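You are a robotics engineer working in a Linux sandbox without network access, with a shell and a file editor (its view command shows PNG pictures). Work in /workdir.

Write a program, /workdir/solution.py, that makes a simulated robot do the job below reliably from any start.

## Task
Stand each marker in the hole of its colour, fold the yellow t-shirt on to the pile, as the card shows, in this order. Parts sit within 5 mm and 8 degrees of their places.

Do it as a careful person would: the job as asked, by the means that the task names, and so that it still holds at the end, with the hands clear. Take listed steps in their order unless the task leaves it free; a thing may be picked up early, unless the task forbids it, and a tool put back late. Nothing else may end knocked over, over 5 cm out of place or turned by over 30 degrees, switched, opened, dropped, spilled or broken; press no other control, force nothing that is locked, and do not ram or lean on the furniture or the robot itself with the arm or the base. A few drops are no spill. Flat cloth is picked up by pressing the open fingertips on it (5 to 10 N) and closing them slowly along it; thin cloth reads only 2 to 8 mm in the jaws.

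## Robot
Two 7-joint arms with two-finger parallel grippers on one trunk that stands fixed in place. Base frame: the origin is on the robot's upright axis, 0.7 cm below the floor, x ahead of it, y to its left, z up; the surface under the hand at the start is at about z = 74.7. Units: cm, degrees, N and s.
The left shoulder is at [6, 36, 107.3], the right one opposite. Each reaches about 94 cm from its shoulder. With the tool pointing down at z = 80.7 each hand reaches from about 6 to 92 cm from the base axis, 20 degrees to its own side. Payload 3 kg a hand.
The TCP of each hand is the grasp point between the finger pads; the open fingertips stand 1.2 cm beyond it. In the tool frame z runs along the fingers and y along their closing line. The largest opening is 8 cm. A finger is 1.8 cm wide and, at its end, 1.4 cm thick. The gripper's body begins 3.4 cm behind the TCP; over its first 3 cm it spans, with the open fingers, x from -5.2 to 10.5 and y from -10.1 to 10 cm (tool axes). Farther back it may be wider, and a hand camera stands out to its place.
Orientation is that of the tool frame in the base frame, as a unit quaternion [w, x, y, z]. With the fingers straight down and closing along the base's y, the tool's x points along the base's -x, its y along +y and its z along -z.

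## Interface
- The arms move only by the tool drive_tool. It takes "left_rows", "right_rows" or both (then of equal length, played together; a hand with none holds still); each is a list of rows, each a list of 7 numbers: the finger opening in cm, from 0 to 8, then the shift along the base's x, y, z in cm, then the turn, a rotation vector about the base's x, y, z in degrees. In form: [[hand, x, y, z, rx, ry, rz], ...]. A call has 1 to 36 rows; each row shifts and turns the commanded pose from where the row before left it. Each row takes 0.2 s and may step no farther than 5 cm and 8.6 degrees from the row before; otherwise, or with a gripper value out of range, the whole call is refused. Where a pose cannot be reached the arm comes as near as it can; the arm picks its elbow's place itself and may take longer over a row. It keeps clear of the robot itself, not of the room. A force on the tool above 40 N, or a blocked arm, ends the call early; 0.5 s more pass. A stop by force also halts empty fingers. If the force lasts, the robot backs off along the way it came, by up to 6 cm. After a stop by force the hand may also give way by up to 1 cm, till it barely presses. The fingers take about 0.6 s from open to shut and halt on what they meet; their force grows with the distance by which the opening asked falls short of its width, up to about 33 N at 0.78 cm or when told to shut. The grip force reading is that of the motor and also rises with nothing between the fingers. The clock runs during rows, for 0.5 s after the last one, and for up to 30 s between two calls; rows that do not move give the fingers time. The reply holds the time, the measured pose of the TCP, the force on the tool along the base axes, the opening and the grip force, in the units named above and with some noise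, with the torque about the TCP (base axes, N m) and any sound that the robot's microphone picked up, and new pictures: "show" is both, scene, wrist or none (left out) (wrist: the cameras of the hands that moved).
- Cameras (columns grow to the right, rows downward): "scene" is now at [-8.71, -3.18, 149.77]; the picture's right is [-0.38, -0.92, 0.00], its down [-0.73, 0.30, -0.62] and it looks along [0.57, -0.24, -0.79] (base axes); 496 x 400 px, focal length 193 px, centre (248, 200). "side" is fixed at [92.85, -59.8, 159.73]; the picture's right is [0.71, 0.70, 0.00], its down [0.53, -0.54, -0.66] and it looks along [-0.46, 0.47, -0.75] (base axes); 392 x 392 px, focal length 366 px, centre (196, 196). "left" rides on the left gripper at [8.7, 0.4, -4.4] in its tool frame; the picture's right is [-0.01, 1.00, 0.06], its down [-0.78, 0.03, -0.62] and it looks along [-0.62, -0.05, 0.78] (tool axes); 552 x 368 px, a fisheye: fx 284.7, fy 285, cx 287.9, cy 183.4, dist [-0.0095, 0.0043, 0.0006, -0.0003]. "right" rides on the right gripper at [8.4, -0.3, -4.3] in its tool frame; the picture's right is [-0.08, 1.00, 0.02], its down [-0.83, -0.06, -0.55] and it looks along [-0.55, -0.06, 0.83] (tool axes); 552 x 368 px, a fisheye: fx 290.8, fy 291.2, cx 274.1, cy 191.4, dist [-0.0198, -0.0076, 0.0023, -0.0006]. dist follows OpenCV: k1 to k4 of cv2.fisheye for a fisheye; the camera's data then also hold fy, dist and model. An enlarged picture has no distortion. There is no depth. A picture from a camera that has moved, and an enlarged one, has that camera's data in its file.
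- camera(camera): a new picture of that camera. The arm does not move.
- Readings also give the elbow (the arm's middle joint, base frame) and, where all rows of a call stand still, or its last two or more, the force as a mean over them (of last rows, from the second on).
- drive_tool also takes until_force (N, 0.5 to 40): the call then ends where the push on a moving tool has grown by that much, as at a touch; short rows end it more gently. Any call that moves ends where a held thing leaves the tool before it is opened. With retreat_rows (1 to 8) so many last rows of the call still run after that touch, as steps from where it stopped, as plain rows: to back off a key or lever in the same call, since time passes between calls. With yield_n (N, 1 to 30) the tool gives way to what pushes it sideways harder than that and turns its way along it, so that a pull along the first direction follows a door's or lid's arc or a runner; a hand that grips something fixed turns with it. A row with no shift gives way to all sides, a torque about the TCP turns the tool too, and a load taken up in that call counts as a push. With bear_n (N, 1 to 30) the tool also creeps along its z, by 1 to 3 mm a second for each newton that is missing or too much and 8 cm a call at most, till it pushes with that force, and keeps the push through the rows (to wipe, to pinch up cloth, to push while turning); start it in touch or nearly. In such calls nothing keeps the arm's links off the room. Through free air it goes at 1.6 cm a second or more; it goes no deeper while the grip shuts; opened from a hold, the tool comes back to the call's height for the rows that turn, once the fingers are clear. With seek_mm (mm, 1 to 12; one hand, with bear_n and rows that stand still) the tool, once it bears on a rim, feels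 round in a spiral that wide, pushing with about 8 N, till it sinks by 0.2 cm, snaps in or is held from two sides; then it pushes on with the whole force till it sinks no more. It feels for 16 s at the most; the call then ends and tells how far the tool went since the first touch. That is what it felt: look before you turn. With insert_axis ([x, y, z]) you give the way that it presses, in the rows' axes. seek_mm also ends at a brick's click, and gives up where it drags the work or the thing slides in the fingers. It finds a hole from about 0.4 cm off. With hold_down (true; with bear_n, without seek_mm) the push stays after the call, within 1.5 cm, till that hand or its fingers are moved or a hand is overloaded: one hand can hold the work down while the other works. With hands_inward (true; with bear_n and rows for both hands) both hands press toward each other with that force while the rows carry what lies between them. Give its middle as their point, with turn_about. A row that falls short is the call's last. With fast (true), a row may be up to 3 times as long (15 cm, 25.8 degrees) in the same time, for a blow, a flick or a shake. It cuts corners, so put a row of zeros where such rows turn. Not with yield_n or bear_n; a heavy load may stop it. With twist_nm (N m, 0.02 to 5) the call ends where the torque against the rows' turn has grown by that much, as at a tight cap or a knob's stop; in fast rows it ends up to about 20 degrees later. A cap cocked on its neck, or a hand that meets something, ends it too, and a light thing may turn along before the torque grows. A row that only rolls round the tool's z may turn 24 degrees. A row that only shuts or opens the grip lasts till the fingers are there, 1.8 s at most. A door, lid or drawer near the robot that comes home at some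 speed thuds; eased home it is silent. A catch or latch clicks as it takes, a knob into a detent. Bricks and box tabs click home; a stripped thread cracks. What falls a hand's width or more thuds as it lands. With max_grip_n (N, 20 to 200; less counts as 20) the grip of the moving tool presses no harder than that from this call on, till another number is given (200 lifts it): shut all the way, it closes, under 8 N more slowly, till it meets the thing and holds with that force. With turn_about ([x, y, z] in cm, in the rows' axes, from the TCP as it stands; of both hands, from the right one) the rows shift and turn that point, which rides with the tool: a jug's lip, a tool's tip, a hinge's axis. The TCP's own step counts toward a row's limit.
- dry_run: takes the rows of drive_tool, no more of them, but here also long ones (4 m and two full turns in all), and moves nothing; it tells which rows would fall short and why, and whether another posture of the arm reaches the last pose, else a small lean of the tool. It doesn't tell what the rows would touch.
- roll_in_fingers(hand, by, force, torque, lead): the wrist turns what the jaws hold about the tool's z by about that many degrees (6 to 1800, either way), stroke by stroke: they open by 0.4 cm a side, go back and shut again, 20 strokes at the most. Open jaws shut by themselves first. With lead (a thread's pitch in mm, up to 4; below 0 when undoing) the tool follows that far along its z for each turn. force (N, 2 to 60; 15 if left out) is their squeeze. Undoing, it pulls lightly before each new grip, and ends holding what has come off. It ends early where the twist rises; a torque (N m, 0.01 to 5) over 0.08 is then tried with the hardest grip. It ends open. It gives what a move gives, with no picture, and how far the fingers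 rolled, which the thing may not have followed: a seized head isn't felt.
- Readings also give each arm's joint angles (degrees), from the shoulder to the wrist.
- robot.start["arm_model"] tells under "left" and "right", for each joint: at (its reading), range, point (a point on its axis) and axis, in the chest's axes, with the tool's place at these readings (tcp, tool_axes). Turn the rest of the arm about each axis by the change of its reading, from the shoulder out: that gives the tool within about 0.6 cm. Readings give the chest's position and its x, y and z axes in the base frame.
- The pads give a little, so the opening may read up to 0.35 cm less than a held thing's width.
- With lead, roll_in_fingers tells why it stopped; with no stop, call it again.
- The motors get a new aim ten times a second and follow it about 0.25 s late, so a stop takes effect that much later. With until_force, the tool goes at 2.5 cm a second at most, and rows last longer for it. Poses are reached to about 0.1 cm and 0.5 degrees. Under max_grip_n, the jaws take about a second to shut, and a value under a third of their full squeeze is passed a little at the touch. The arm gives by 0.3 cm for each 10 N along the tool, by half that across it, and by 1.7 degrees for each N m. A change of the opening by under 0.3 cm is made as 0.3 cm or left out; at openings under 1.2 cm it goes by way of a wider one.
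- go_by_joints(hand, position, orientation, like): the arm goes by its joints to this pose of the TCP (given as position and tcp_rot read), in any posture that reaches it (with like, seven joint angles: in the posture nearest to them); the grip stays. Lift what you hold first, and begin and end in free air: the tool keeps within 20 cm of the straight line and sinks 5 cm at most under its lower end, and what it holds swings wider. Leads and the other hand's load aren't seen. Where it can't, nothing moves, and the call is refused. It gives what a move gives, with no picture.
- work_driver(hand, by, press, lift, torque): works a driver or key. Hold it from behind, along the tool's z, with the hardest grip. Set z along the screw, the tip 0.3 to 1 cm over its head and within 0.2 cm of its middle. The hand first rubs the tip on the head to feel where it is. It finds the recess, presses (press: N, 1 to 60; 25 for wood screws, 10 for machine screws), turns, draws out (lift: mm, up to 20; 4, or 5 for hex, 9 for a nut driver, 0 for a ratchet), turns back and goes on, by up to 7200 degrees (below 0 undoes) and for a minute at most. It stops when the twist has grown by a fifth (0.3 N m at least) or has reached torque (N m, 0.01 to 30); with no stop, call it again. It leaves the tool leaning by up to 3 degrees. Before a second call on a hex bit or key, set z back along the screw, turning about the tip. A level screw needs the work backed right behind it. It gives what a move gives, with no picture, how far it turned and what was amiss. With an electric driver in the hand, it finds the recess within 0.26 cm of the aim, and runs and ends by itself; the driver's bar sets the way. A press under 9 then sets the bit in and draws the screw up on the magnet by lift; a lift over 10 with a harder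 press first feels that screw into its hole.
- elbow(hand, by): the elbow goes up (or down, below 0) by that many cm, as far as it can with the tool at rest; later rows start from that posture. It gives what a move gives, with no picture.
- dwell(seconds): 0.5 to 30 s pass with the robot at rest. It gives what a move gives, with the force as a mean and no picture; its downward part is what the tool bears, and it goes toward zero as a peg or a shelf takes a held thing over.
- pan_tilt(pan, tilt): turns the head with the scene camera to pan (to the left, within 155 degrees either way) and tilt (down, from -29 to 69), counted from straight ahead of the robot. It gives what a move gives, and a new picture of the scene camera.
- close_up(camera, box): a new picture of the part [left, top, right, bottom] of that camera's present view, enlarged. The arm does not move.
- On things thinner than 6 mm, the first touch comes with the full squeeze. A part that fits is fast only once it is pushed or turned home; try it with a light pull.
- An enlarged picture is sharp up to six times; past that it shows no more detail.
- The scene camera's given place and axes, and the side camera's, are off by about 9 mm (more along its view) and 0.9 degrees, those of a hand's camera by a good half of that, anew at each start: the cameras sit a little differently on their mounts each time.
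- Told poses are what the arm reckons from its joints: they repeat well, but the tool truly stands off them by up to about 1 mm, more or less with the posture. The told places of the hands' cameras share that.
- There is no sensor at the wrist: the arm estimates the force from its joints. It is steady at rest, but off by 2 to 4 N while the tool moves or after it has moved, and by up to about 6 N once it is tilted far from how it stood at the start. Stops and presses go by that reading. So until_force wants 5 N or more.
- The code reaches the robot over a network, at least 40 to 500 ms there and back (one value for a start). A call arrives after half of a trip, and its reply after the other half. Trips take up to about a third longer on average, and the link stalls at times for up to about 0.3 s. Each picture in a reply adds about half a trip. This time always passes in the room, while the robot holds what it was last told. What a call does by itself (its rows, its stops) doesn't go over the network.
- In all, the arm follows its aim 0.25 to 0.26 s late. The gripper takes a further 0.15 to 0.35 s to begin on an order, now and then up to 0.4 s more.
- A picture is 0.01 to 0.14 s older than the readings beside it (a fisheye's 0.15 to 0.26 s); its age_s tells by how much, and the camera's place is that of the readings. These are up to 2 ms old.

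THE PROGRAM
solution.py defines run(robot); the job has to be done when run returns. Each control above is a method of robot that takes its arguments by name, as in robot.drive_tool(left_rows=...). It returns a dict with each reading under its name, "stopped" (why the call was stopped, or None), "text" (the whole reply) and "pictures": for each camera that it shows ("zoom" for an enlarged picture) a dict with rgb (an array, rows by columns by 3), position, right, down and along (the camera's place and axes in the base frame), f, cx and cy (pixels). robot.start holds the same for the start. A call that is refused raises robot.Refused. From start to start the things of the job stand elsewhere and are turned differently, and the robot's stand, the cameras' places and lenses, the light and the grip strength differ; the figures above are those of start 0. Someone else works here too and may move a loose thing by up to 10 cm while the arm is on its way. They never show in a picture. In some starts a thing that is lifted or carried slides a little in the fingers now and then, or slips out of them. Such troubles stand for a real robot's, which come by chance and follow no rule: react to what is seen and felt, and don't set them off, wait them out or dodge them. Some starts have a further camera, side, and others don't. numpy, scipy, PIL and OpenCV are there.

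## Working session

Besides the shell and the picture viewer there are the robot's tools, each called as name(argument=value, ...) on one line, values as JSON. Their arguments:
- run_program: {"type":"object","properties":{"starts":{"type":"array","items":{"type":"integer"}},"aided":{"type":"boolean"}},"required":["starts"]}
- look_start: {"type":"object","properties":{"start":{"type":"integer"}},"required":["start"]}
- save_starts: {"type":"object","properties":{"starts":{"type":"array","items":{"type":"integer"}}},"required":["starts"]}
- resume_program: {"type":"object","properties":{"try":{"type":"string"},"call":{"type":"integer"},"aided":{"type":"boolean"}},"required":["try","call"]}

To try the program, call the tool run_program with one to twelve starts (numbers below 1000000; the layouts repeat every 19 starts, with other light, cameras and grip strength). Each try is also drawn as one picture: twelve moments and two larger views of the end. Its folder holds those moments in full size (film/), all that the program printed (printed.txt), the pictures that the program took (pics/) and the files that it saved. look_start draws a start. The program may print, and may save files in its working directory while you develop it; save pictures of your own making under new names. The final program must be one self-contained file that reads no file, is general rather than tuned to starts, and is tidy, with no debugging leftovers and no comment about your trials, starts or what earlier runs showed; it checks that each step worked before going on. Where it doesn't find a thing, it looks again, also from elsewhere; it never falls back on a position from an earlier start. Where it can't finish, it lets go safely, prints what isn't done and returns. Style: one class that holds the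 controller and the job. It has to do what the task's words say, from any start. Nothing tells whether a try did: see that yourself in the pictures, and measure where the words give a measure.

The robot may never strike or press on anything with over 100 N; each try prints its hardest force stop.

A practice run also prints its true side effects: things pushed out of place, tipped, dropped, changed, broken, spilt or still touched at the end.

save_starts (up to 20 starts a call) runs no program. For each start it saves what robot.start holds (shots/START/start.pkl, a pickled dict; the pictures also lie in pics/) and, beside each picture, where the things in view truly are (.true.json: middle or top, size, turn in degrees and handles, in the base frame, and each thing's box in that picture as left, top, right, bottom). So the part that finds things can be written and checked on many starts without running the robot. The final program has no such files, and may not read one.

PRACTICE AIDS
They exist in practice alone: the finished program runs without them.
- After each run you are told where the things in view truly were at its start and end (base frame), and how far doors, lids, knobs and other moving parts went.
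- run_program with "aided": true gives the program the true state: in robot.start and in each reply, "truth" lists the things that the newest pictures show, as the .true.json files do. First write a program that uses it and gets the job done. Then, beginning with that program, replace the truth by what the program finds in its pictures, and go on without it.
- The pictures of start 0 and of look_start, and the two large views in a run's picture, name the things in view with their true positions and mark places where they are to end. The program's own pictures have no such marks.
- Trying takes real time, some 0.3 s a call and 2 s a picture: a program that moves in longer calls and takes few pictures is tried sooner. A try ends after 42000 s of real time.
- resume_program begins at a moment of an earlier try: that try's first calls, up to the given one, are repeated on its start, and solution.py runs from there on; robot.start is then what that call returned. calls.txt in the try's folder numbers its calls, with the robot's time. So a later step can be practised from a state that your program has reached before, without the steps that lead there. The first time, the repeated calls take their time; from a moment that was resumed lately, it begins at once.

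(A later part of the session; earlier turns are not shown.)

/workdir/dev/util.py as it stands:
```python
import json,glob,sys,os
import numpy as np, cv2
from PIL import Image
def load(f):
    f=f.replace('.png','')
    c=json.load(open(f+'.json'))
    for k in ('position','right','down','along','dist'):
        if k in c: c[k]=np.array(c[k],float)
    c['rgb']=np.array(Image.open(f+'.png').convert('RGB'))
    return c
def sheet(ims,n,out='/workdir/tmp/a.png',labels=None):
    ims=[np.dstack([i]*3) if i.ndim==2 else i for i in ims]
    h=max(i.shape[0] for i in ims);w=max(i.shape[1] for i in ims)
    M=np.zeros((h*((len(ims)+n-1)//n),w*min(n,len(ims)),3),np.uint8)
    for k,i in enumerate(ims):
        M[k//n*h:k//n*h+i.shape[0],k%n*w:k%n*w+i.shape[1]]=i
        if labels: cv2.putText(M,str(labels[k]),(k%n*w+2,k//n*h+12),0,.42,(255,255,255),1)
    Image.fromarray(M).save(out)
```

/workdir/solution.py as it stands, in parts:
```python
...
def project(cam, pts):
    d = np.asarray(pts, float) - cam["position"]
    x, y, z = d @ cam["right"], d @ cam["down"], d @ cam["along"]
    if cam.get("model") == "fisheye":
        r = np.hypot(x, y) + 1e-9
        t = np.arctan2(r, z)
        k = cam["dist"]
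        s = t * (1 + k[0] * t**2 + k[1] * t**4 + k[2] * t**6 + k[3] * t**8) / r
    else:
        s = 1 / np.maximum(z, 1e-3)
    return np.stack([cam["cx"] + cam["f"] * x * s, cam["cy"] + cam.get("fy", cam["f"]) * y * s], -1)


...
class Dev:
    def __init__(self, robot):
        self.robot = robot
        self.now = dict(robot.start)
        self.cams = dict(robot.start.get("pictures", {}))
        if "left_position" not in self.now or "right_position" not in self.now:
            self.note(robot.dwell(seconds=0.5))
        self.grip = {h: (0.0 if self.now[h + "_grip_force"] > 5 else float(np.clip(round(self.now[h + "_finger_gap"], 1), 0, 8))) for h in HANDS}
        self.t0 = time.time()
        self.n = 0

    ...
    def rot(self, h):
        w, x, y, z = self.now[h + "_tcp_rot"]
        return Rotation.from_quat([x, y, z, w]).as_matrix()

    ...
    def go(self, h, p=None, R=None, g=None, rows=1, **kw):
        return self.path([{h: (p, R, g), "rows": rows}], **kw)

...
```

```bash
cd /workdir; mkdir -p src; cat > src/p0.py <<'E'
"""Stands three markers in their stand, then folds a t-shirt on to a pile.

Lengths are in cm and angles in degrees, in the robot's base frame. A hand's
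pose is the vector (x, y, z, yaw, tilt, roll, finger opening); with all three
angles zero the fingers point down and close along y.
"""
import cv2
import numpy as np
from scipy import ndimage, optimize
from scipy.spatial.transform import Rotation

HANDS = ("left", "right")
SIDE = {"left": 1, "right": -1}
COLOURS = ("red", "green", "blue")
UP = np.array([0.0, 0.0, 1.0])
TIP = 1.2                                # from the TCP to the fingertips
HAND_CAMERA = np.array([8.5, 0.0, -4.3])  # in the tool frame
MARKER_TILT = 30                         # lean of the hand that takes a marker


# ---------------------------------------------------------------- geometry

def unit(v):
    v = np.asarray(v, float)
    return v / (np.linalg.norm(v, axis=-1, keepdims=True) + 1e-12)


def norm(v):
    return np.linalg.norm(v, axis=-1)


def heading(angle):
    return np.array([np.cos(np.radians(angle)), np.sin(np.radians(angle))])


def bearing(v):
    return float(np.degrees(np.arctan2(v[1], v[0])))


def axes(angle):
    """Rows: the direction of that angle and the direction to its left."""
    return np.array([heading(angle), heading(angle + 90)])


def near(angle, wanted, period=360):
    """The equivalent of an angle that lies nearest to the wanted one."""
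    return wanted + (angle - wanted + period / 2) % period - period / 2


def at(xy, z):
    xy = np.asarray(xy, float)[..., :2]
    return np.concatenate([xy, np.full(xy.shape[:-1] + (1,), z)], -1)


def pose(point, yaw=0.0, tilt=0.0, roll=0.0, grip=0.0):
    return np.array([*point, yaw, tilt, roll, grip], float)


def tool_axes(angles):
    turn = Rotation.from_euler("ZYX", angles, degrees=True)
    return turn.as_matrix() * [-1, 1, -1]


def box_points(along, across, step=1.0):
    a = np.linspace(*along, int(np.ptp(along) / step) + 2)
    b = np.linspace(*across, int(np.ptp(across) / step) + 2)
    return np.stack(np.meshgrid(a, b), -1).reshape(-1, 2)


# ----------------------------------------------------------------- cameras

def camera_axes(cam):
    return np.array([cam["right"], cam["down"], cam["along"]], float)


def fisheye_factor(cam, angle):
    return 1 + sum(k * angle ** (2 * i + 2) for i, k in enumerate(cam["dist"]))


def project(cam, points):
    local = (np.asarray(points, float) - cam["position"]) @ camera_axes(cam).T
    x, y, z = np.moveaxis(local, -1, 0)
    if cam.get("model") == "fisheye":
        radius = np.hypot(x, y) + 1e-9
        angle = np.arctan2(radius, z)
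        scale = angle * fisheye_factor(cam, angle) / radius
    else:
        scale = 1 / np.maximum(z, 1e-3)
    return np.stack([cam["cx"] - 0.5 + cam["f"] * x * scale,
                     cam["cy"] - 0.5 + cam.get("fy", cam["f"]) * y * scale], -1)


def rays(cam, pixels):
    pixels = np.asarray(pixels, float)
    x = (pixels[..., 0] + 0.5 - cam["cx"]) / cam["f"]
    y = (pixels[..., 1] + 0.5 - cam["cy"]) / cam.get("fy", cam["f"])
    z = np.ones_like(x)
    if cam.get("model") == "fisheye":
        angle = radius = np.hypot(x, y) + 1e-9
        for _ in range(6):
            angle = radius / fisheye_factor(cam, angle)
        x, y, z = x * np.sin(angle) / radius, y * np.sin(angle) / radius, np.cos(angle)
    return unit(np.stack([x, y, z], -1) @ camera_axes(cam))


def to_height(cam, points, z):
    """Slides points along their lines of sight to the height z."""
    sight = np.asarray(points, float) - cam["position"]
    return cam["position"] + sight * ((z - cam["position"][2]) / sight[..., 2])[..., None]


def remounted(cam, error):
    """A camera corrected by a turn (rad) and a shift in its own axes."""
    old = camera_axes(cam)
    new = Rotation.from_rotvec(error[:3]).as_matrix().T @ old
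    return dict(cam, position=np.asarray(cam["position"], float) + error[3:] @ old,
                right=new[0], down=new[1], along=new[2])


def triangulate(cams, pixels, seen):
    """Points nearest to their rays, and the angles by which the rays miss."""
    origin = np.array([c["position"] for c in cams])[:, None]
    sight = np.array([rays(c, p) for c, p in zip(cams, pixels)])
    across = (np.eye(3) - sight[..., None] * sight[..., None, :]) * seen[..., None, None]
    points = np.linalg.solve(across.sum(0), (across @ origin[..., None]).sum(0))[..., 0]
    miss = (across @ unit(points - origin)[..., None])[..., 0]
    return points, miss


# ---------------------------------------------------------------- pictures

def plane(centre, up, left, half, res):
    """A grid of points on a plane, laid out like a picture."""
    a = np.arange(half[0], -half[0], -res)[:, None, None]
    b = np.arange(half[1], -half[1], -res)[None, :, None]
    return np.asarray(centre, float) + a * np.asarray(up) + b * np.asarray(left)


def level_plane(centre, z, half, res, angle=0.0):
    return plane(at(centre, z), *at(axes(angle), 0), half, res)


def grid_points(grid, pixels):
    steps = np.array([grid[0, 1] - grid[0, 0], grid[1, 0] - grid[0, 0]])
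    return grid[0, 0] + np.asarray(pixels, float) @ steps


def grid_pixels(grid, points):
    steps = np.array([grid[0, 1] - grid[0, 0], grid[1, 0] - grid[0, 0]])[:, :2]
    return (np.asarray(points)[..., :2] - grid[0, 0, :2]) @ np.linalg.inv(steps)


def grid_values(grid, image, points):
    columns, rows = np.moveaxis(grid_pixels(grid, points), -1, 0)
    return ndimage.map_coordinates(image, [rows, columns], order=1, mode="nearest", output=float)


def sample(cam, grid):
    """The picture as it would look painted on the points of a grid."""
    pixels = project(cam, grid).astype(np.float32)
    return cv2.remap(np.ascontiguousarray(cam["rgb"], np.uint8), pixels, None, cv2.INTER_LINEAR)


def log_colours(image, blur=1.0):
    smooth = cv2.GaussianBlur(image.astype(np.float32), (0, 0), blur)
    return np.moveaxis(np.log(smooth + 4), -1, 0)


def colour_mask(image, colour):
    r, g, b = log_colours(image, 0.7)
    if colour == "red":
        return (r - g > 0.62) & (r - b > 0.4) & (r - g > 1.4 * (g - b))
    if colour == "green":
        return (g - r > 0.22) & (g - b > 0.17)
    return (b - r > 0.45) & (b - g > 0.22)


def blobs(mask, least=1):
    """The connected parts of a mask, the largest first."""
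    labels, _ = ndimage.label(mask)
    sizes = np.bincount(labels.ravel())[1:]
    return [labels == i + 1 for i in np.argsort(-sizes)[:12] if sizes[i] >= least]


def morph(mask, operation, radius):
    disc = cv2.getStructuringElement(cv2.MORPH_ELLIPSE, (2 * radius + 1,) * 2)
    return cv2.morphologyEx(mask.astype(np.uint8), operation, disc) > 0


def signed_distance(mask, res):
    """The distance to a mask's edge, positive inside it."""
    inside = cv2.distanceTransform(mask.astype(np.uint8), cv2.DIST_L2, 5)
    outside = cv2.distanceTransform((~mask).astype(np.uint8), cv2.DIST_L2, 5)
    return np.clip(np.where(mask, inside - 0.5, 0.5 - outside) * res, -200, 200)


def track_features(cams, grid, patch=11, reach=34):
    """Pixels at which several pictures show the same spots near a plane."""
    views = []
    for cam in cams:
        grey = log_colours(sample(cam, grid), 1.2).mean(0)
        views.append(grey - cv2.GaussianBlur(grey, (0, 0), 10))
    edge = patch + reach
    inner = np.zeros(views[0].shape, np.uint8)
    inner[edge:-edge, edge:-edge] = 1
    spots = cv2.goodFeaturesToTrack(views[0], 90, 0.004, 11, mask=inner, blockSize=7)
    spots = np.zeros((0, 2), int) if spots is None else spots[:, 0].astype(int)
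    found = np.tile(spots.astype(float), (len(cams), 1, 1))
    seen = np.zeros(found.shape[:2])
    seen[0] = 1
    for n, (x, y) in enumerate(spots):
        template = views[0][y - patch:y + patch + 1, x - patch:x + patch + 1]
        for k in range(1, len(cams)):
            window = views[k][y - edge:y + edge + 1, x - edge:x + edge + 1]
            score = cv2.matchTemplate(window, template, cv2.TM_CCOEFF_NORMED)
            _, best, _, (u, v) = cv2.minMaxLoc(score[1:-1, 1:-1])
            lines = np.array([score[v + 1, u:u + 3], score[v:v + 3, u + 1]])
            fine = lines @ [0.5, 0, -0.5] / np.minimum(lines @ [1, -2, 1], -1e-6)
            found[k, n] += np.array([u, v]) + 1 - reach + np.clip(fine, -1, 1)
            seen[k, n] = best > 0.86
    keep = seen.sum(0) >= 3
    pixels = np.array([project(c, grid_points(grid, f)) for c, f in zip(cams, found)])
    return pixels[:, keep], seen[:, keep]


def bar_of(grid, mask):
    """A marker among the blobs of its colour: its foot and its cap end.

    The white band splits it into a long part (the cap) and a short one.
    """
    cell = norm(grid[0, 1] - grid[0, 0]) ** 2
    parts = [grid[b] for b in blobs(morph(mask, cv2.MORPH_CLOSE, 2), 1.0 / cell)]
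    for i, cap in enumerate(parts):
        for foot in parts[i + 1:]:
            both = np.concatenate([cap, foot])
            middle = both.mean(0)
            _, spread, directions = np.linalg.svd(both - middle, full_matrices=False)
            axis = directions[0] * np.sign(directions[0] @ (cap.mean(0) - middle))
            low, high = np.percentile((both - middle) @ axis, [0.3, 99.7])
            if 8 < high - low < 15.5 and spread[1] / np.sqrt(len(both)) < 0.75:
                return np.array([middle + low * axis, middle + high * axis])
    return None
E
cat > src/p2.py <<'E'


class Job:
    """The controller and the job."""

    def __init__(self, robot):
        self.robot = robot
        self.now = dict(robot.start)
        self.aim = {h: pose(np.zeros(3), grip=self.gap(h)) for h in HANDS}
        for hand in HANDS:
            self.aim[hand] = self.measured(hand)
        self.mount = {name: np.zeros(6) for name in HANDS + ("scene",)}
        self.head = None
        self.table = 74.2

    # -------------------------------------------------------------- moving

    def gap(self, hand):
        return float(np.clip(self.now[hand + "_finger_gap"], 0, 8))

    def measured(self, hand):
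        w, x, y, z = self.now[hand + "_tcp_rot"]
        turn = Rotation.from_quat([x, y, z, w]).as_matrix() * [-1, 1, -1]
        yaw, tilt, roll = Rotation.from_matrix(turn).as_euler("ZYX", degrees=True)
        aim = self.aim[hand]
        return pose(self.now[hand + "_position"], near(yaw, aim[3]), tilt, roll, aim[6])

    def changed(self, hand, shift=(0, 0, 0), **parts):
        """The hand's present aim, shifted and with some of its parts replaced."""
        new = self.aim[hand].copy()
        new[:3] += shift
        for name, value in parts.items():
            new[("x", "y", "z", "yaw", "tilt", "roll", "grip").index(name)] = value
        return new

    def move(self, ways, step=4.8, rest=0, **options):
        """Drives one hand or both through lists of poses, in step with each other.

        step is the longest shift in a row: one number, or one for each pose.
        Returns whether the hands came to the last poses.
        """
        ways = {h: np.atleast_2d(w) for h, w in ways.items()}
        track = {h: [self.aim[h]] for h in ways}
        legs = len(next(iter(ways.values())))
        most = 24.0 if options.get("fast") else 8.0
        for i, longest in enumerate(np.broadcast_to(step, legs)):
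            change = {h: ways[h][i] - track[h][-1] for h in ways}
            count = max(max(norm(c[:3]) / longest, abs(c[6]) / longest / 1.5,
                            np.hypot(abs(c[3]) + abs(c[5]), c[4]) / most) for c in change.values())
            for hand in ways:
                rows = max(1, int(np.ceil(count - 1e-6)))
                track[hand] += list(np.linspace(track[hand][-1], ways[hand][i], rows + 1)[1:])
        track = {h: np.array(t + t[-1:] * rest) for h, t in track.items()}
        for first in range(0, len(next(iter(track.values()))) - 1, 36):
            rows = {}
            for hand in ways:
                part = track[hand][first:first + 37]
                turns = Rotation.from_euler("ZYX", part[:, 3:6], degrees=True)
                rows[hand + "_rows"] = np.column_stack([
                    np.clip(part[1:, 6], 0, 8), np.diff(part[:, :3], axis=0),
                    (turns[1:] * turns[:-1].inv()).as_rotvec(degrees=True)]).tolist()
            self.now.update(self.robot.drive_tool(**rows, **options))
            for hand in ways:
                self.aim[hand] = track[hand][first:first + 37][-1].copy()
            stopped = bool(self.now["stopped"])
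            arrived = all([self.settle(h, stopped or "bear_n" in options) for h in ways])
            if stopped or not (arrived or "bear_n" in options):
                return False
        return True

    def settle(self, hand, anyway):
        """Takes the measured pose as the aim if the hand is not at its aim."""
        real, aim = self.measured(hand), self.aim[hand]
        arrived = norm(real[:3] - aim[:3]) < 1.0 and np.abs(real[3:6] - aim[3:6]).max() < 5
        if anyway or not arrived:
            self.aim[hand] = real
        return arrived

    def trim(self, goals, within=0.12):
        """Removes what is left between the measured poses and the goals."""
        for _ in range(3):
            off = {h: g - self.measured(h) for h, g in goals.items()}
            if all(norm(o[:3]) < within and np.abs(o[3:6]).max() < 1.2 for o in off.values()):
                break
            if any(norm(o[:3]) > 4 for o in off.values()):
                return False
            for hand in goals:
                self.aim[hand] = self.measured(hand)
            self.move(goals, step=2, rest=1)
        return all(norm((g - self.measured(h))[:3]) < 3 * within for h, g in goals.items())

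    def travel(self, goals, clear=17.0, rest=0):
        """Goes to the goals by way of a height at which nothing stands."""
        ways = {}
        for hand, goal in goals.items():
            up, over = self.aim[hand].copy(), np.array(goal)
            up[2], over[2] = (max(z, self.table + clear) for z in (up[2], over[2]))
            ways[hand] = [up, over, goal]
        return self.move(ways, rest=rest)

    def parked(self, hand):
        return pose([30, 48 * SIDE[hand], 120], grip=8)

    def park(self, *hands):
        """Takes hands out of the head camera's sight."""
        goals = {h: self.parked(h) for h in hands or HANDS}
        goals = {h: g for h, g in goals.items() if norm(g - self.aim[h]) > 1}
        if goals and not self.travel(goals):
            for hand, goal in goals.items():
                self.unwind(hand, goal)

    def unwind(self, hand, goal):
        """Goes to a pose in free air by the joints, into an easy posture."""
        x, y, z, w = Rotation.from_matrix(tool_axes(goal[3:6])).as_quat()
        swing = -SIDE[hand] * bearing(goal[:2] - [6, 36 * SIDE[hand]])
        easy = [swing, 0, 0, 125, 0, 55, float(np.clip(swing + SIDE[hand] * goal[3], -200, 110))]
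        try:
            self.now.update(self.robot.go_by_joints(
                hand=hand, position=goal[:3].tolist(), orientation=[w, x, y, z], like=easy))
        except self.robot.Refused:
            return False
        self.aim[hand][:6] = goal[:6]
        return self.settle(hand, True)

    # ------------------------------------------------------------- looking

    def hand_picture(self, hand):
        return remounted(self.robot.camera(camera=hand)["pictures"][hand], self.mount[hand])

    def head_picture(self, points):
        """An enlarged picture of the head camera that holds all these points."""
        size = np.array(self.head["rgb"].shape[1::-1], float)
        pixels = project(remounted(self.head, self.mount["scene"]), np.reshape(points, (-1, 3)))
        low, high = pixels.min(0), pixels.max(0)
        half = size / 2 * np.clip(((high - low) / size).max(), 1 / 7, 1)
        middle = np.clip((low + high) / 2, half, size - half)
        box = np.round([*(middle - half), *(middle + half)]).astype(int).tolist()
        cam = self.robot.close_up(camera="scene", box=box)["pictures"]["zoom"]
        return remounted(cam, self.mount["scene"])

    def head_picture_of(self, centre, half):
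        return self.head_picture(centre + half * at(np.vstack([np.eye(2), -np.eye(2)]), 0))

    def viewpoint(self, target, distance, yaw, tilt):
        """The pose from which a hand's camera sees the target clear of the fingers."""
        sight = np.array([-np.sin(np.radians(27)), 0, np.cos(np.radians(27))])
        point = target - tool_axes([yaw, tilt, 0]) @ (HAND_CAMERA + distance * sight)
        return pose(point, yaw, tilt, grip=8)

    def find_boards(self):
        """Rough places of the pile and of the markers' board."""
        for pan, tilt in ((0, 48), (-20, 52), (20, 52), (0, 38)):
            self.head = self.robot.pan_tilt(pan=pan, tilt=tilt)["pictures"]["scene"]
            grid = level_plane((55, 0), self.table + 2, (30, 85), 0.4)
            r, g, b = log_colours(sample(self.head, grid), 0.5)
            blue = blobs((b - r > 0.26) & (g - r > 0.14), 600)
            if not blue:
                continue
            pile = grid[ndimage.binary_fill_holes(blue[0])].mean(0)
            score = (norm(grid - pile) > 40).astype(float)
            for mask, size, power in (((g - r > 0.18) & (g - b > 0.1), 70, 0.3),
                                      ((b - r > 0.3) & (b - g > 0.14), 70, 0.3),
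                                      (b - g > np.median(b - g) + 0.22, 45, 1.0)):
                score *= ndimage.uniform_filter(mask.astype(float), size).clip(0) ** power
            if score.max() > 0.005:
                score = ndimage.gaussian_filter(score, 5)
                return pile[:2], grid.reshape(-1, 3)[score.argmax(), :2] + [3, 0]
        raise RuntimeError("the pile and the markers' board are not to be seen")

    def survey(self):
        """Looks at both boards from several sides, to learn how the cameras sit."""
        self.park()
        self.pile_spot, self.board_spot = self.find_boards()
        spots = {"left": at(self.pile_spot, self.table + 4), "right": at(self.board_spot, self.table + 1)}
        from_head = {h: self.head_picture_of(spots[h], 21) for h in HANDS}
        views = {h: [] for h in HANDS}
        for yaw, tilt in ((0, 32), (-65, 10), (0, -8), (80, -5), (130, 25)):
            goals = {h: self.viewpoint(spots[h], 34, -SIDE[h] * yaw, tilt) for h in HANDS}
            self.move(goals, rest=3)
            for hand in HANDS:
                views[hand].append((hand, self.hand_picture(hand)))
        groups = [(views[h] + [("scene", from_head[h])], spots[h]) for h in HANDS]
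        self.calibrate(groups)
        self.views = {h: [remounted(c, self.mount[h]) for _, c in views[h]] for h in HANDS}
        self.park()
        self.map_table()
        self.feel_table()

    def calibrate(self, groups):
        """Finds the mounting errors with which all pictures agree."""
        names = list(self.mount)
        spread = np.tile([0.01, 0.01, 0.01, 0.5, 0.5, 0.5], 3)
        tracks = [list(track_features([c for _, c in views], level_plane(spot, spot[2], (22, 20), 0.1)))
                  for views, spot in groups]
        if min(seen.shape[1] for _, seen in tracks) < 6:
            raise RuntimeError("the cameras do not show the same things")

        def solve(errors):
            mount = dict(zip(names, (errors * spread).reshape(3, 6)))
            return [triangulate([remounted(c, mount[n]) for n, c in views], *track)
                    for (views, _), track in zip(groups, tracks)]

        def misfit(errors):
            return np.concatenate([miss.ravel() / 0.002 for _, miss in solve(errors)] + [errors])

        errors = np.zeros(18)
        for loss, scale in (("soft_l1", 3), ("cauchy", 2), ("cauchy", 1)):
            errors = optimize.least_squares(misfit, errors, loss=loss, f_scale=scale, max_nfev=20).x
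        self.mount = dict(zip(names, (errors * spread).reshape(3, 6)))
        points, miss = solve(errors)[1]
        heights = points[norm(miss).max(0) <= max(0.004, np.median(norm(miss).max(0))), 2]
        self.table = float(np.percentile(heights, 25)) - 0.5

    def map_table(self):
        """Maps the bare top of the table, and the room that the shirt has on it."""
        middle = (self.pile_spot + self.board_spot) / 2
        grid = level_plane((55, middle[1] - 15), self.table, (42, 68), 0.4)
        cam = self.head_picture(at([[30, middle[1] + 48], [30, middle[1] - 72], [90, middle[1]],
                                    [16, middle[1]]], self.table))
        image = sample(cam, grid)
        r, g, b = log_colours(image)
        yellow, red = (r + g) / 2 - b, r - g
        between = (np.abs(grid[..., 0] - 57) < 18) & (np.abs(grid[..., 1] - middle[1]) < 24)
        yellow, red = yellow - np.median(yellow[between]), red - np.median(red[between])

        best = (-np.inf, None, None)
        starts = at(np.column_stack([np.arange(16, 42, 0.3), np.zeros(87)]), 0)[:, None, :2]
        for angle in np.arange(-14, 14.1, 0.5):
            ahead, along = axes(angle)
            lines = starts + np.arange(-24, 28)[:, None] * along
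            drop = grid_values(grid, g, lines + 0.8 * ahead) - grid_values(grid, g, lines - 0.8 * ahead)
            drop = np.percentile(drop, 25, axis=1)
            drop *= np.median(grid_values(grid, g, lines + 2 * ahead), axis=1) > np.median(g[between]) - 0.6
            if drop.max() > best[0]:
                best = (drop.max(), angle, starts[drop.argmax(), 0])
        _, self.table_angle, self.table_edge = best
        on_top = (grid[..., :2] - self.table_edge) @ heading(self.table_angle) > 0

        bare = (yellow > -0.17) & (yellow < 0.16) & (np.abs(red) < 0.1)
        self.bare = morph(morph(bare, cv2.MORPH_CLOSE, 1), cv2.MORPH_OPEN, 3) & on_top
        things = morph(yellow < -0.17, cv2.MORPH_OPEN, 2) & on_top
        room = on_top.astype(np.uint8)
        self.board = np.zeros_like(room)
        for thing in blobs(things, 700):
            hull = cv2.convexHull(np.argwhere(thing)[:, ::-1].astype(np.int32))
            if norm(grid[thing].mean(0)[:2] - self.board_spot) < 12:
                cv2.fillConvexPoly(self.board, hull, 1)
            room[ndimage.binary_fill_holes(thing)] = 0
        self.map_grid, self.map_image = grid, image
        self.room = signed_distance((room > 0) & (self.board == 0), 0.4)

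    def feel_table(self):
        """Finds the table's height with the fingertips."""
        grid = self.map_grid
        cost = norm(grid[..., :2] - (self.board_spot + [0, -22])) + 100 * (signed_distance(self.bare, 0.4) < 11)
        spot = grid.reshape(-1, 3)[cost.argmin()]
        self.travel({"right": pose(at(spot, self.table + TIP + 1.5), grip=3)}, rest=2)
        self.move({"right": self.changed("right", -3.5 * UP)}, step=0.15, until_force=6)
        if not self.now["stopped"]:
            raise RuntimeError("the table is not where the cameras show it")
        self.move({"right": self.aim["right"]}, rest=6, bear_n=6)
        self.table = self.measured("right")[2] - TIP
        self.park("right")
E
cat > src/p3.py <<'E'

    # ------------------------------------------------------------- markers

    def rings_in(self, cam, z, colours=COLOURS):
        """The middles of the coloured rings that a picture shows at the height z."""
        grid = level_plane(self.board_spot + [6, 0], z, (22, 22), 0.1)
        image = sample(cam, grid)
        radius = np.hypot(*np.mgrid[-24:25, -24:25]) * 0.1
        ring, hole, rim = (1.15 < radius) & (radius < 1.6), radius < 0.75, (2 < radius) & (radius < 2.4)
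        kernel = ring / ring.sum() - hole / hole.sum() - rim / rim.sum()
        rings = {}
        for colour in colours:
            mask = colour_mask(image, colour)
            score = cv2.filter2D(mask.astype(np.float32), -1, kernel)
            if score.max() > 0.5:
                mask &= norm(grid - grid.reshape(-1, 3)[score.argmax()]) < 2.2
                moments = cv2.moments(cv2.convexHull(np.argwhere(blobs(mask)[0]).astype(np.int32)))
                rings[colour] = grid_points(grid, np.array([moments["m01"], moments["m10"]]) / moments["m00"])
        return rings

    def find_holes(self):
        """Places the stand's holes from the survey's pictures."""
        cams = self.views["right"] + [self.head_picture_of(at(self.board_spot, self.table + 2), 21)]
        rings = [self.rings_in(cam, self.table + 4.8) for cam in cams]
        seen = np.array([[c in found for c in COLOURS] for found in rings], float)
        if seen.sum(0).min() < 2:
            raise RuntimeError("the stand's holes are not to be seen")
        pixels = [project(cam, [found.get(c, UP) for c in COLOURS]) for cam, found in zip(cams, rings)]
        holes, _ = triangulate(cams, pixels, seen)
        holes[:, 2] = np.clip(holes[:, 2].mean(), self.table + 4.2, self.table + 5.4)
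        self.holes = dict(zip(COLOURS, holes))

    def stands(self, cam, colour):
        """Whether the marker is seen upright in its hole."""
        hole = self.holes[colour]
        sideways = unit(np.cross(UP, hole - cam["position"]))
        mask = colour_mask(sample(cam, plane(hole + 5 * UP, UP, sideways, (2, 1.6), 0.1)), colour)
        return np.mean((mask.sum(1) > 8) & (mask.sum(1) < 23)) > 0.9

    def marker_in(self, cam, colour, centre, half):
        """The two ends of a marker that lies near centre, or None."""
        grid = level_plane(centre, self.table + 1.2, (half, half), max(0.08, half / 250))
        mask = colour_mask(sample(cam, grid), colour)
        hole = self.holes[colour]
        return bar_of(grid, mask & (norm(to_height(cam, grid, hole[2]) - hole) > 2.1))

    def look_at_markers(self):
        """Returns the ends of the markers that do not stand yet (None if not found)."""
        self.park("right")
        cam = self.head_picture_of(np.mean(list(self.holes.values()), 0), 17)
        empty = self.rings_in(cam, self.holes["red"][2])
        todo = [c for c in COLOURS if c in empty or not self.stands(cam, c)]
        for colour, ring in empty.items():
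            if norm(ring - self.holes[colour]) > 0.25 and not self.stands(cam, colour):
                self.holes[colour] = ring
        todo = [c for c in todo if not self.stands(cam, c)]
        lying = dict.fromkeys(sorted(todo, key=lambda c: -self.holes[c][1]))
        for half in (32, 55):
            if any(ends is None for ends in lying.values()):
                cam = self.head_picture_of(at(self.board_spot, self.table), half)
                for colour in [c for c in lying if lying[c] is None]:
                    lying[colour] = self.marker_in(cam, colour, self.board_spot, half)
        for shift, yaw in (((14, 0), 150), ((-8, -8), 0), ((0, 16), 60), ((0, -24), 60)):
            if any(ends is None for ends in lying.values()):
                spot = at(self.board_spot + shift, self.table)
                self.travel({"right": self.viewpoint(spot, 38, yaw, 20)}, rest=3)
                cam = self.hand_picture("right")
                for colour in [c for c in lying if lying[c] is None]:
                    lying[colour] = self.marker_in(cam, colour, spot, 28)
        return lying

    def handy(self, ends, others):
        """Whether the leaning hand has room to take this marker near its cap."""
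        frame = axes(bearing(ends[1] - ends[0]))
        grasp = ends[1, :2] - 2.3 * frame[0]
        along, across = ((np.array(list(self.holes.values()))[:, :2] - grasp) @ frame.T).T
        return (not np.any((along > -15) & (along < 20) & (np.abs(across) < 13.8))
                and abs(bearing(frame[0])) < 125 and self.leeway(grasp, others) > 3.9)

    def leeway(self, point, others):
        return min([norm(np.linspace(*ends, 25)[:, :2] - point).min() for ends in others] + [50])

    def take_marker(self, colour, ends, tilt, others):
        """Takes a lying marker: near its cap if the hand leans, else near its middle.

        Returns its ends as they lay, or None if it is not in the hand.
        """
        grasp = None
        for _ in range(5):
            cap = unit((ends[1] - ends[0])[:2])
            if tilt:
                point, yaw = ends[1, :2] - 2.0 * cap, bearing(cap)
            else:
                points = [ends.mean(0)[:2] + s * cap for s in (0, 1, -1, 2, -2)]
                point = max(points, key=lambda p: min(self.leeway(p, others), 3.8))
                yaw = near(bearing(cap), 10 if grasp is None else grasp[3], 180)
            raised = grid_values(self.map_grid, self.board, point + box_points((-1.5, 1.5), (-1.5, 1.5)))
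            floor = self.table + 0.6 * (raised.max() > 0.5)
            new = pose(at(point, floor + (1.55 if tilt else 1.4)), yaw, tilt, grip=2.6)
            if grasp is not None and norm(new[:2] - grasp[:2]) < 1.0 and abs(new[3] - grasp[3]) < 8:
                break
            hover = new + pose(at(-(2.0 if tilt else -2.0) * heading(yaw), 9), grip=5.4)
            if not self.travel({"right": hover}, rest=2):
                return None
            grasp = new
            cam = self.hand_picture("right")
            ends = self.marker_in(cam, colour, ends.mean(0), 16)
            if ends is None:
                return None
            ends = to_height(cam, ends, floor + 0.75)
        else:
            return None
        above = new + pose(2.6 * UP)
        self.move({"right": above}, step=2.5, rest=1)
        self.trim({"right": above})
        if not self.move({"right": new}, step=0.5, until_force=8):
            self.move({"right": self.changed("right", 0.2 * UP)})
        self.move({"right": self.changed("right", grip=0)}, step=0.4, rest=3)
        self.taken_at = self.aim["right"].copy()
        if 1.0 < self.gap("right") < 2.0:
            self.move({"right": self.changed("right", 3 * UP)}, step=1.5)
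        if 1.0 < self.gap("right") < 2.0:
            return ends
        self.move({"right": [self.changed("right", grip=2.8), self.changed("right", 5 * UP, grip=2.8)]}, step=1)
        return None

    def free_place(self, others):
        """Where on the bare table a marker would lie handy: its middle and its way."""
        grid = self.map_grid
        bare = signed_distance(self.bare, 0.4)
        low = signed_distance(morph(self.bare | (self.board > 0), cv2.MORPH_CLOSE, 4)
                              | (grid[..., 0] < 36), 0.4)
        spots = box_points((38, 66), (self.board_spot[1] - 40, self.board_spot[1] + 25), 1.5)
        for spot in spots[np.argsort(norm(spots - self.board_spot + [4, 10]))]:
            for way in (0, -30, 30, -60, 60):
                frame = axes(way)
                ends = spot + np.outer([-6, 6], frame[0])
                if (grid_values(grid, bare, np.linspace(*ends, 7)).min() > 3.5
                        and grid_values(grid, low, spot + box_points((2, 13), (-11, 11), 2) @ frame).min() > 0
                        and min(self.leeway(p, others) for p in np.linspace(*ends, 7)) > 4.8
                        and self.handy(ends, others) and self.handy(ends + [1, 1], others)):
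                    return spot, way
        raise RuntimeError("there is no free place to lay a marker down")

    def shift_marker(self, colour, ends, others):
        """Lays a marker where the leaning hand can take it."""
        spot, way = self.free_place(others)
        ends = self.take_marker(colour, ends, 0, others)
        if ends is None:
            return
        cap = unit((ends[1] - ends[0])[:2])
        point = spot + heading(way) * ((self.taken_at[:2] - ends.mean(0)[:2]) @ cap)
        yaw = near(self.taken_at[3] + way - bearing(cap), bearing(point - [6, -36]) + 45)
        away = -4 * heading(self.stand_angle()) if self.leeway(self.taken_at[:2], [self.row()]) < 9 else (0, 0)
        height = self.table + (15 if self.standing else 5.5)
        down = pose(at(point, self.table + 1.5), yaw)
        if self.move({"right": [self.changed("right", z=height), self.changed("right", at(away, 0), z=height),
                                pose(at(point, height), yaw), down + pose(UP)]}, step=3):
            self.move({"right": down}, step=0.4, until_force=8)
        self.move({"right": self.changed("right", grip=3)}, step=0.7, rest=2)

    def row(self):
        holes = sorted(self.holes.values(), key=lambda hole: hole[1])
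        return np.array([holes[0], holes[-1]])

    def stand_angle(self):
        return bearing(self.row()[1] - self.row()[0]) - 90

    def marker_in_hand(self, colour):
        """The held marker's foot and its upward axis, in the tool frame."""
        hand = self.measured("right")
        tool = tool_axes(hand[3:6])
        cam = self.head_picture_of(hand[:3] - 4 * UP, 11)
        upward = unit(UP - tool[2, 1] * tool[:, 1])
        grid = plane(hand[:3] - 7.5 * upward, upward, np.cross(upward, tool[:, 1]), (5.5, 7), 0.06)
        parts = [grid[b] for b in blobs(colour_mask(sample(cam, grid), colour), 300)[:3]]
        if not parts:
            return None
        points = np.concatenate(parts)
        middle = points.mean(0)
        axis = np.linalg.svd(points - middle, full_matrices=False)[2][0]
        axis *= np.sign(axis[2])
        low, high = np.percentile((points - middle) @ axis, [0.2, 99.8])
        shaft = points[np.abs((points - middle) @ axis - (low + high) / 2) < (high - low) / 2 - 1.0]
        if high - low < 5 or len(shaft) < 200:
            return None
        sideways = np.cross(axis, tool[:, 1])
        slope, offset = np.polyfit((shaft - middle) @ axis, (shaft - middle) @ sideways, 1)
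        sight = unit(middle - cam["position"])
        low += 0.5 * abs(sight @ axis) / np.sqrt(1 - (sight @ axis) ** 2)
        foot = middle + low * axis + (offset + slope * low) * sideways
        return (foot - hand[:3]) @ tool, unit(axis + slope * sideways) @ tool

    def insert_marker(self, colour):
        """Turns the held marker upright, lowers it into its hole and lets go."""
        hole = self.holes[colour]
        for _ in range(4):
            shown = pose(hole + [-2, -3, 21], 85, MARKER_TILT - 90)
            self.move({"right": [self.changed("right", z=max(self.aim["right"][2], self.table + 24)), shown]},
                      step=3.5, rest=2)
            held = self.marker_in_hand(colour) if self.gap("right") > 0.9 else None
            if held is None:
                break
            foot, axis = held
            tilt = float(np.clip(-np.degrees(np.arctan2(-axis[0], -axis[2])), -75, -30))
            angles = [self.stand_angle() + 135, tilt, 0]
            tool = tool_axes(angles)
            if (tool @ axis)[2] < 0.995 or -(tool @ foot)[2] < 6.5:
                break
            entry = pose(hole - tool @ foot, *angles)
            self.move({"right": [entry + pose(10 * UP), entry + pose(0.9 * UP)]}, step=3, rest=1)
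            if not self.trim({"right": entry + pose(0.9 * UP)}, 0.08) or self.gap("right") < 0.9:
                continue
            lowest = entry[2] + (tool @ [10.5, 0, -3.4])[2]
            depth = min(2.8, lowest - self.table - 1.3)
            self.move({"right": entry - pose(depth * UP)}, step=0.3, until_force=6)
            if entry[2] - self.measured("right")[2] > 1.3:
                self.move({"right": self.changed("right", grip=3.0)}, step=0.5, rest=3)
                back = at(-4 * heading(angles[0]), 1.5)
                self.move({"right": [self.changed("right", back), self.changed("right", back + 12 * UP)]}, step=2.5)
                return
        self.lay_marker_down()

    def lay_marker_down(self):
        """Puts a marker that did not go in back on the table."""
        if self.gap("right") > 0.9:
            spot, way = self.free_place(self.lying_about)
            down = pose(at(spot + 4 * heading(way), self.table + 1.6), way, MARKER_TILT)
            self.travel({"right": down + pose(6 * UP)}, clear=24)
            self.move({"right": down}, step=0.5, until_force=6)
        self.move({"right": self.changed("right", grip=3)}, step=0.7, rest=2)

    def stand_markers(self):
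        """Fills the holes from left to right; the hand then never meets a standing marker."""
        self.find_holes()
        for _ in range(18):
            lying = self.look_at_markers()
            self.standing = len(COLOURS) - len(lying)
            found = {c: ends for c, ends in lying.items() if ends is not None}
            if not found:
                break
            others = {c: [ends for k, ends in found.items() if k != c] for c in found}
            awkward = [c for c in found if not self.handy(found[c], [])]
            colour = min(awkward, key=lambda c: self.leeway(found[c].mean(0)[:2], [self.row()]),
                         default=next(iter(found)))
            self.lying_about = others[colour]
            if not self.handy(found[colour], others[colour]):
                self.shift_marker(colour, found[colour], others[colour])
            elif self.take_marker(colour, found[colour], MARKER_TILT, others[colour]) is not None:
                self.insert_marker(colour)
        else:
            lying = self.look_at_markers()
        return [f"the {colour} marker does not stand in its hole" for colour in lying]
E
cat > src/dbg.py <<'E'


import time, pickle, json, sys
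np.set_printoptions(precision=2, suppress=True, linewidth=200)
LOG = open("log.txt", "w")
def log(*a):
    print(*a, file=LOG, flush=True)


class Spy:
    def __init__(self, robot):
        self._r = robot; self.start = robot.start; self.Refused = robot.Refused
        self.n = 0; self.t0 = time.time(); self.truth = robot.start.get("truth", []); self.t = 0

    def __getattr__(self, name):
        f = getattr(self._r, name)
        def call(**kw):
            r = f(**kw); self.n += 1
            if r.get("pictures") and "truth" in r:
                self.truth = r["truth"]
            who = []; fr = sys._getframe(1)
            while fr and len(who) < 3:
                if fr.f_code.co_name not in ("move", "<listcomp>", "<dictcomp>"): who.append(fr.f_code.co_name)
                fr = fr.f_back
            self.t = r.get("t", self.t)
            hs = [h for h in HANDS if h + "_rows" in kw or kw.get("hand") == h]
            log(f"#{self.n} t={self.t} real={time.time()-self.t0:.0f} {name} {'<'.join(who)}",
                *[f"{h[0]}{r[h+'_position']} F{r[h+'_force']} gap{r[h+'_finger_gap']} q{np.round(r[h+'_joint angles']).astype(int).tolist()}" for h in hs],
                ("STOP " + r["stopped"][:150]) if r.get("stopped") else "")
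            return r
        return call

    def thing(self, name="yellow t-shirt"):
        return next((t for t in self.truth if t["name"] == name), None)


def save(name, im):
    cv2.imwrite(name + ".png", im[..., ::-1] if im.ndim == 3 else im.astype(np.uint8) * (255 if im.dtype == bool else 1))


def dump(job, tag=""):
    d = {k: v for k, v in job.__dict__.items() if k not in ("robot", "now")}
    pickle.dump(d, open(f"state_{job.robot.n}{tag}.pkl", "wb"))
E
touch src/p1.py src/p4.py
cat > mk.sh <<'E'
#!/bin/bash
cd /workdir; cat src/p0.py src/p1.py src/p2.py src/p3.py src/p4.py > dev/lib.py; cat dev/lib.py src/dbg.py > solution.py; cat >> solution.py; python3 -m py_compile solution.py
E
./mk.sh <<'E'
def run(robot):
    j=Job(Spy(robot))
    ft=j.feel_table
    def f():
        log('BA table',j.table,j.mount); ft(); log('felt',j.table)
    j.feel_table=f
    j.survey(); dump(j)
    log(j.stand_markers(), j.holes)
    j.head_picture_of(j.holes['blue'],12)
    log([t for t in j.robot.truth if 'marker' in t['name']])
E
```

```text
(no output)
```

run_program(starts=[3,16], aided=true)

```text
start 3: the program crashed; ended at 43 s after 25 calls; force stops 0; side effects: none; picture: runs/007_start3/film.png
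truly, at the start (base frame, cm): fabric marker middle [45.9, -36.7, 74.7], turned 5.0 degrees; fabric marker middle [49.5, -37.4, 74.7], turned 7.0 degrees; fabric marker middle [41.6, -39.3, 74.7], turned 17.0 degrees; yellow t-shirt middle [41.9, 1.1, 76.3], its own corners (two of the hem, then the upper outer ends) [[45.3, 4.5, 73.6], [41.7, -0.1, 74.5], [30.0, 2.7, 73.5], [52.8, -6.1, 73.5]], the middle of its top edge [32.6, -1.7, 73.6], 23% lying open; marker board middle [49.8, -37.2, 73.7], turned -83.0 degrees; marker stand middle [58.1, -36.2, 76.1], turned -83.0 degrees; folded t-shirt middle [57.7, 28.9, 77.0]; folded t-shirt middle [58.1, 29.1, 75.0]; shirt board middle [57.6, 29.3, 73.7], turned -109.0 degrees
truly, at the end (base frame, cm): fabric marker middle [45.9, -36.7, 74.7], turned 5.0 degrees; fabric marker middle [49.5, -37.4, 74.7], turned 7.0 degrees; fabric marker middle [41.6, -39.3, 74.7], turned 17.0 degrees; yellow t-shirt middle [41.9, 1.1, 76.3], its own corners (two of the hem, then the upper outer ends) [[45.3, 4.5, 73.6], [41.7, -0.1, 74.5], [30.0, 2.7, 73.5], [52.8, -6.1, 73.5]], the middle of its top edge [32.6, -1.7, 73.6], 23% lying open
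Traceback (most recent call last):
  File "solution.py", line 808, in run
    j.survey(); dump(j)
                ~~~~^^^
  File "solution.py", line 801, in dump
    pickle.dump(d, open(f"state_{job.robot.n}{tag}.pkl", "wb"))
    ~~~~~~~~~~~^^^^^^^^^^^^^^^^^^^^^^^^^^^^^^^^^^^^^^^^^^^^^^^^
AttributeError: Can't get local object 'run.<locals>.f'

start 16: the program crashed; ended at 39 s after 25 calls; force stops 0; side effects: none; picture: runs/007_start16/film.png
truly, at the start (base frame, cm): fabric marker middle [50.7, -14.0, 75.5], turned 173.0 degrees; fabric marker middle [54.9, -13.1, 75.5], turned -15.0 degrees; fabric marker middle [45.8, -12.6, 75.5], turned -28.0 degrees; yellow t-shirt middle [45.5, 23.6, 77.2], its own corners (two of the hem, then the upper outer ends) [[56.4, 24.9, 74.4], [49.1, 25.4, 74.3], [46.4, 18.3, 74.3], [42.8, 15.2, 74.3]], the middle of its top edge [37.3, 20.4, 74.3], 23% lying open; marker board middle [54.4, -13.2, 74.5], turned -92.0 degrees; marker stand middle [63.5, -13.5, 76.9], turned -92.0 degrees; folding card middle [92.9, 23.0, 87.5], turned -85.0 degrees
truly, at the end (base frame, cm): fabric marker middle [50.7, -14.0, 75.5], turned 173.0 degrees; fabric marker middle [54.9, -13.1, 75.5], turned -15.0 degrees; fabric marker middle [45.8, -12.6, 75.5], turned -28.0 degrees; yellow t-shirt middle [45.5, 23.6, 77.2], its own corners (two of the hem, then the upper outer ends) [[56.4, 24.9, 74.4], [49.1, 25.4, 74.3], [46.4, 18.3, 74.3], [42.8, 15.2, 74.3]], the middle of its top edge [37.3, 20.4, 74.3], 23% lying open
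Traceback (most recent call last):
  File "solution.py", line 808, in run
    j.survey(); dump(j)
                ~~~~^^^
  File "solution.py", line 801, in dump
    pickle.dump(d, open(f"state_{job.robot.n}{tag}.pkl", "wb"))
    ~~~~~~~~~~~^^^^^^^^^^^^^^^^^^^^^^^^^^^^^^^^^^^^^^^^^^^^^^^^
AttributeError: Can't get local object 'run.<locals>.f'
```

```bash
cd /workdir; ls runs/007_start3; grep -v "^#" runs/007_start*/log.txt | cut -c1-900; grep STOP runs/007*/log.txt | cut -c1-330
```

```text
calls.txt
film
film.png
log.txt
pics
printed.txt
solution.py
state_25.pkl
runs/007_start16/log.txt:BA table 74.32552177659473 {'left': array([-0.01, -0.  ,  0.01,  0.27,  0.22,  0.54]), 'right': array([ 0.  , -0.01,  0.  , -0.22,  0.1 ,  0.01]), 'scene': array([ 0.01,  0.  , -0.01,  0.1 , -0.23,  0.23])}
runs/007_start16/log.txt:felt 74.24
runs/007_start3/log.txt:BA table 74.28075347281717 {'left': array([ 0.01,  0.  , -0.01, -0.21, -0.13,  0.3 ]), 'right': array([-0.  ,  0.  , -0.01, -0.17,  0.17,  0.18]), 'scene': array([-0.  , -0.01,  0.  ,  0.1 ,  0.42,  1.61])}
runs/007_start3/log.txt:felt 73.49
runs/007_start16/log.txt:#23 t=34.0 real=32 drive_tool feel_table<f<survey r[55.28, -33.34, 75.44] F[-0.9, -0.9, 1.0] gap3.0 q[9, 29, -5, 136, 8, 16, -3] STOP stopped in row 13 (right hand): the force on the tool changed by as much as was asked; the commanded pose now lies on the row's line, as far along as 
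runs/007_start3/log.txt:#23 t=37.6 real=34 drive_tool feel_table<f<survey r[49.84, -60.36, 74.69] F[1.4, -0.2, -2.3] gap3.0 q[-18, 31, -8, 134, 16, 16, -40] STOP stopped in row 18 (right hand): the force on the tool changed by as much as was asked; the commanded pose now lies on the row's line, as far along as 
```

```bash
cd /workdir; sed -i 's/if k not in ("robot", "now")}/if k not in ("robot", "now") and not callable(v)}/' src/dbg.py; cat >> dev/util.py <<'E'
def offline(run):
    """Job after the survey, rebuilt from a run's pictures."""
    import lib,pickle
    from lib import at,remounted,HANDS
    fs=[f for f in sorted(glob.glob(run+'/pics/*.png')) if '/000_' not in f]
    P=[load(f) for f in fs[:16]]
    j=lib.Job.__new__(lib.Job); j.mount={n:np.zeros(6) for n in HANDS+('scene',)}; j.table=74.2
    class R:
        def pan_tilt(s,**k): return {'pictures':{'scene':P.pop(0)}}
        def close_up(s,**k): return {'pictures':{'zoom':P.pop(0)}}
        def camera(s,camera): return {'pictures':{camera:P.pop(0)}}
    j.robot=R(); j.park=j.move=j.travel=j.feel_table=lambda *a,**k:True
    keep=P[2]
    j.survey(); P[:]=[keep]
    return j
E
cd dev; cat > t1.py <<'E'
from util import *; from lib import *; import lib,time
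np.set_printoptions(precision=2,suppress=True,linewidth=200)
ims=[]
for r in sorted(glob.glob('../runs/'+sys.argv[1]+'*')):
    out=[]
    o=lib.triangulate
    def t(*a):
        x=o(*a); out.append(x); return x
    lib.triangulate=t; t0=time.time()
    j=offline(r); lib.triangulate=o
    print(r,round(time.time()-t0,1),j.table,j.table_angle,j.table_edge)
    for p,m in out[-2:]:
        e=norm(m).max(0); print(len(p),'miss mrad',np.percentile(e,[25,50,75])*1000,'z',np.percentile(p[e<.004,2],[5,10,25,50,75,90]))
    j.find_holes(); print(j.holes)
    im=j.map_image.copy(); im[j.bare,1]=255; im[j.board>0,0]=255; im[j.room<0]//=2; ims.append(im)
sheet(ims,4)
E
python3 t1.py 007
```

```text
../runs/007_start16 0.8 74.32552177659473 1.5 [28.  0.]
39 miss mrad [0.83 1.15 2.27] z [74.5  74.58 74.72 78.09 78.23 78.26]
31 miss mrad [1.32 2.36 2.76] z [74.69 74.76 74.83 75.95 75.99 78.74]
{'red': array([63.76, -8.99, 78.95]), 'green': array([ 63.49, -17.93,  78.95]), 'blue': array([ 63.62, -13.45,  78.95])}
../runs/007_start3 0.9 74.28075347281717 -3.5 [26.2  0. ]
73 miss mrad [ 1.15  3.16 46.41] z [73.83 73.88 76.8  77.25 77.38 77.44]
41 miss mrad [1.7  2.35 7.03] z [73.88 73.99 74.78 75.23 75.27 78.17]
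{'red': array([ 57.74, -31.71,  78.48]), 'green': array([ 58.84, -40.83,  78.48]), 'blue': array([ 58.29, -36.27,  78.48])}
```

View /workdir/tmp/a.png

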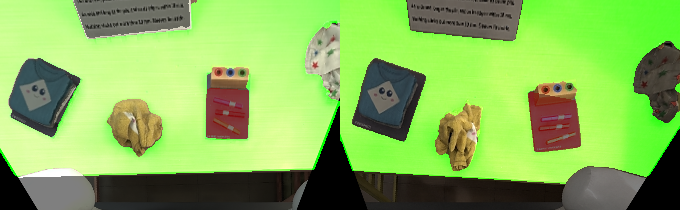

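```bash
cd /workdir; python3 - <<'E'
s=open('src/p2.py').read()
old=s[s.index("        errors = np.zeros(18)"):s.index("    def map_table")]
new='''        errors = np.zeros(18)
        for loss, scale, limit in (("soft_l1", 3, 0.02), ("cauchy", 2, 0.008), ("cauchy", 1, 0.004)):
            errors = optimize.least_squares(misfit, errors, loss=loss, f_scale=scale, max_nfev=20).x
            for track, (_, miss) in zip(tracks, solve(errors)):
                worst = norm(miss).max(0)
                track[:] = [part[:, worst <= max(limit, np.median(worst))] for part in track]
        self.mount = dict(zip(names, (errors * spread).reshape(3, 6)))
        self.table = float(np.percentile(solve(errors)[1][0][:, 2], 12)) - 0.5

'''
s=s.replace(old,new).replace("-3.5 * UP)}, step=0.15","-4.5 * UP)}, step=0.15")
open('src/p2.py','w').write(s)
E
./mk.sh <<'E'
def run(robot):
    j=Job(Spy(robot))
    j.survey(); dump(j)
    log(j.stand_markers(), j.table, j.holes)
    j.head_picture_of(j.holes['blue']+2*UP,12)
    log([(t['centre'],t['tilt'],t['foot_top_z']) for t in j.robot.truth if 'marker' in t['name']])
E
```

```text
(no output)
```

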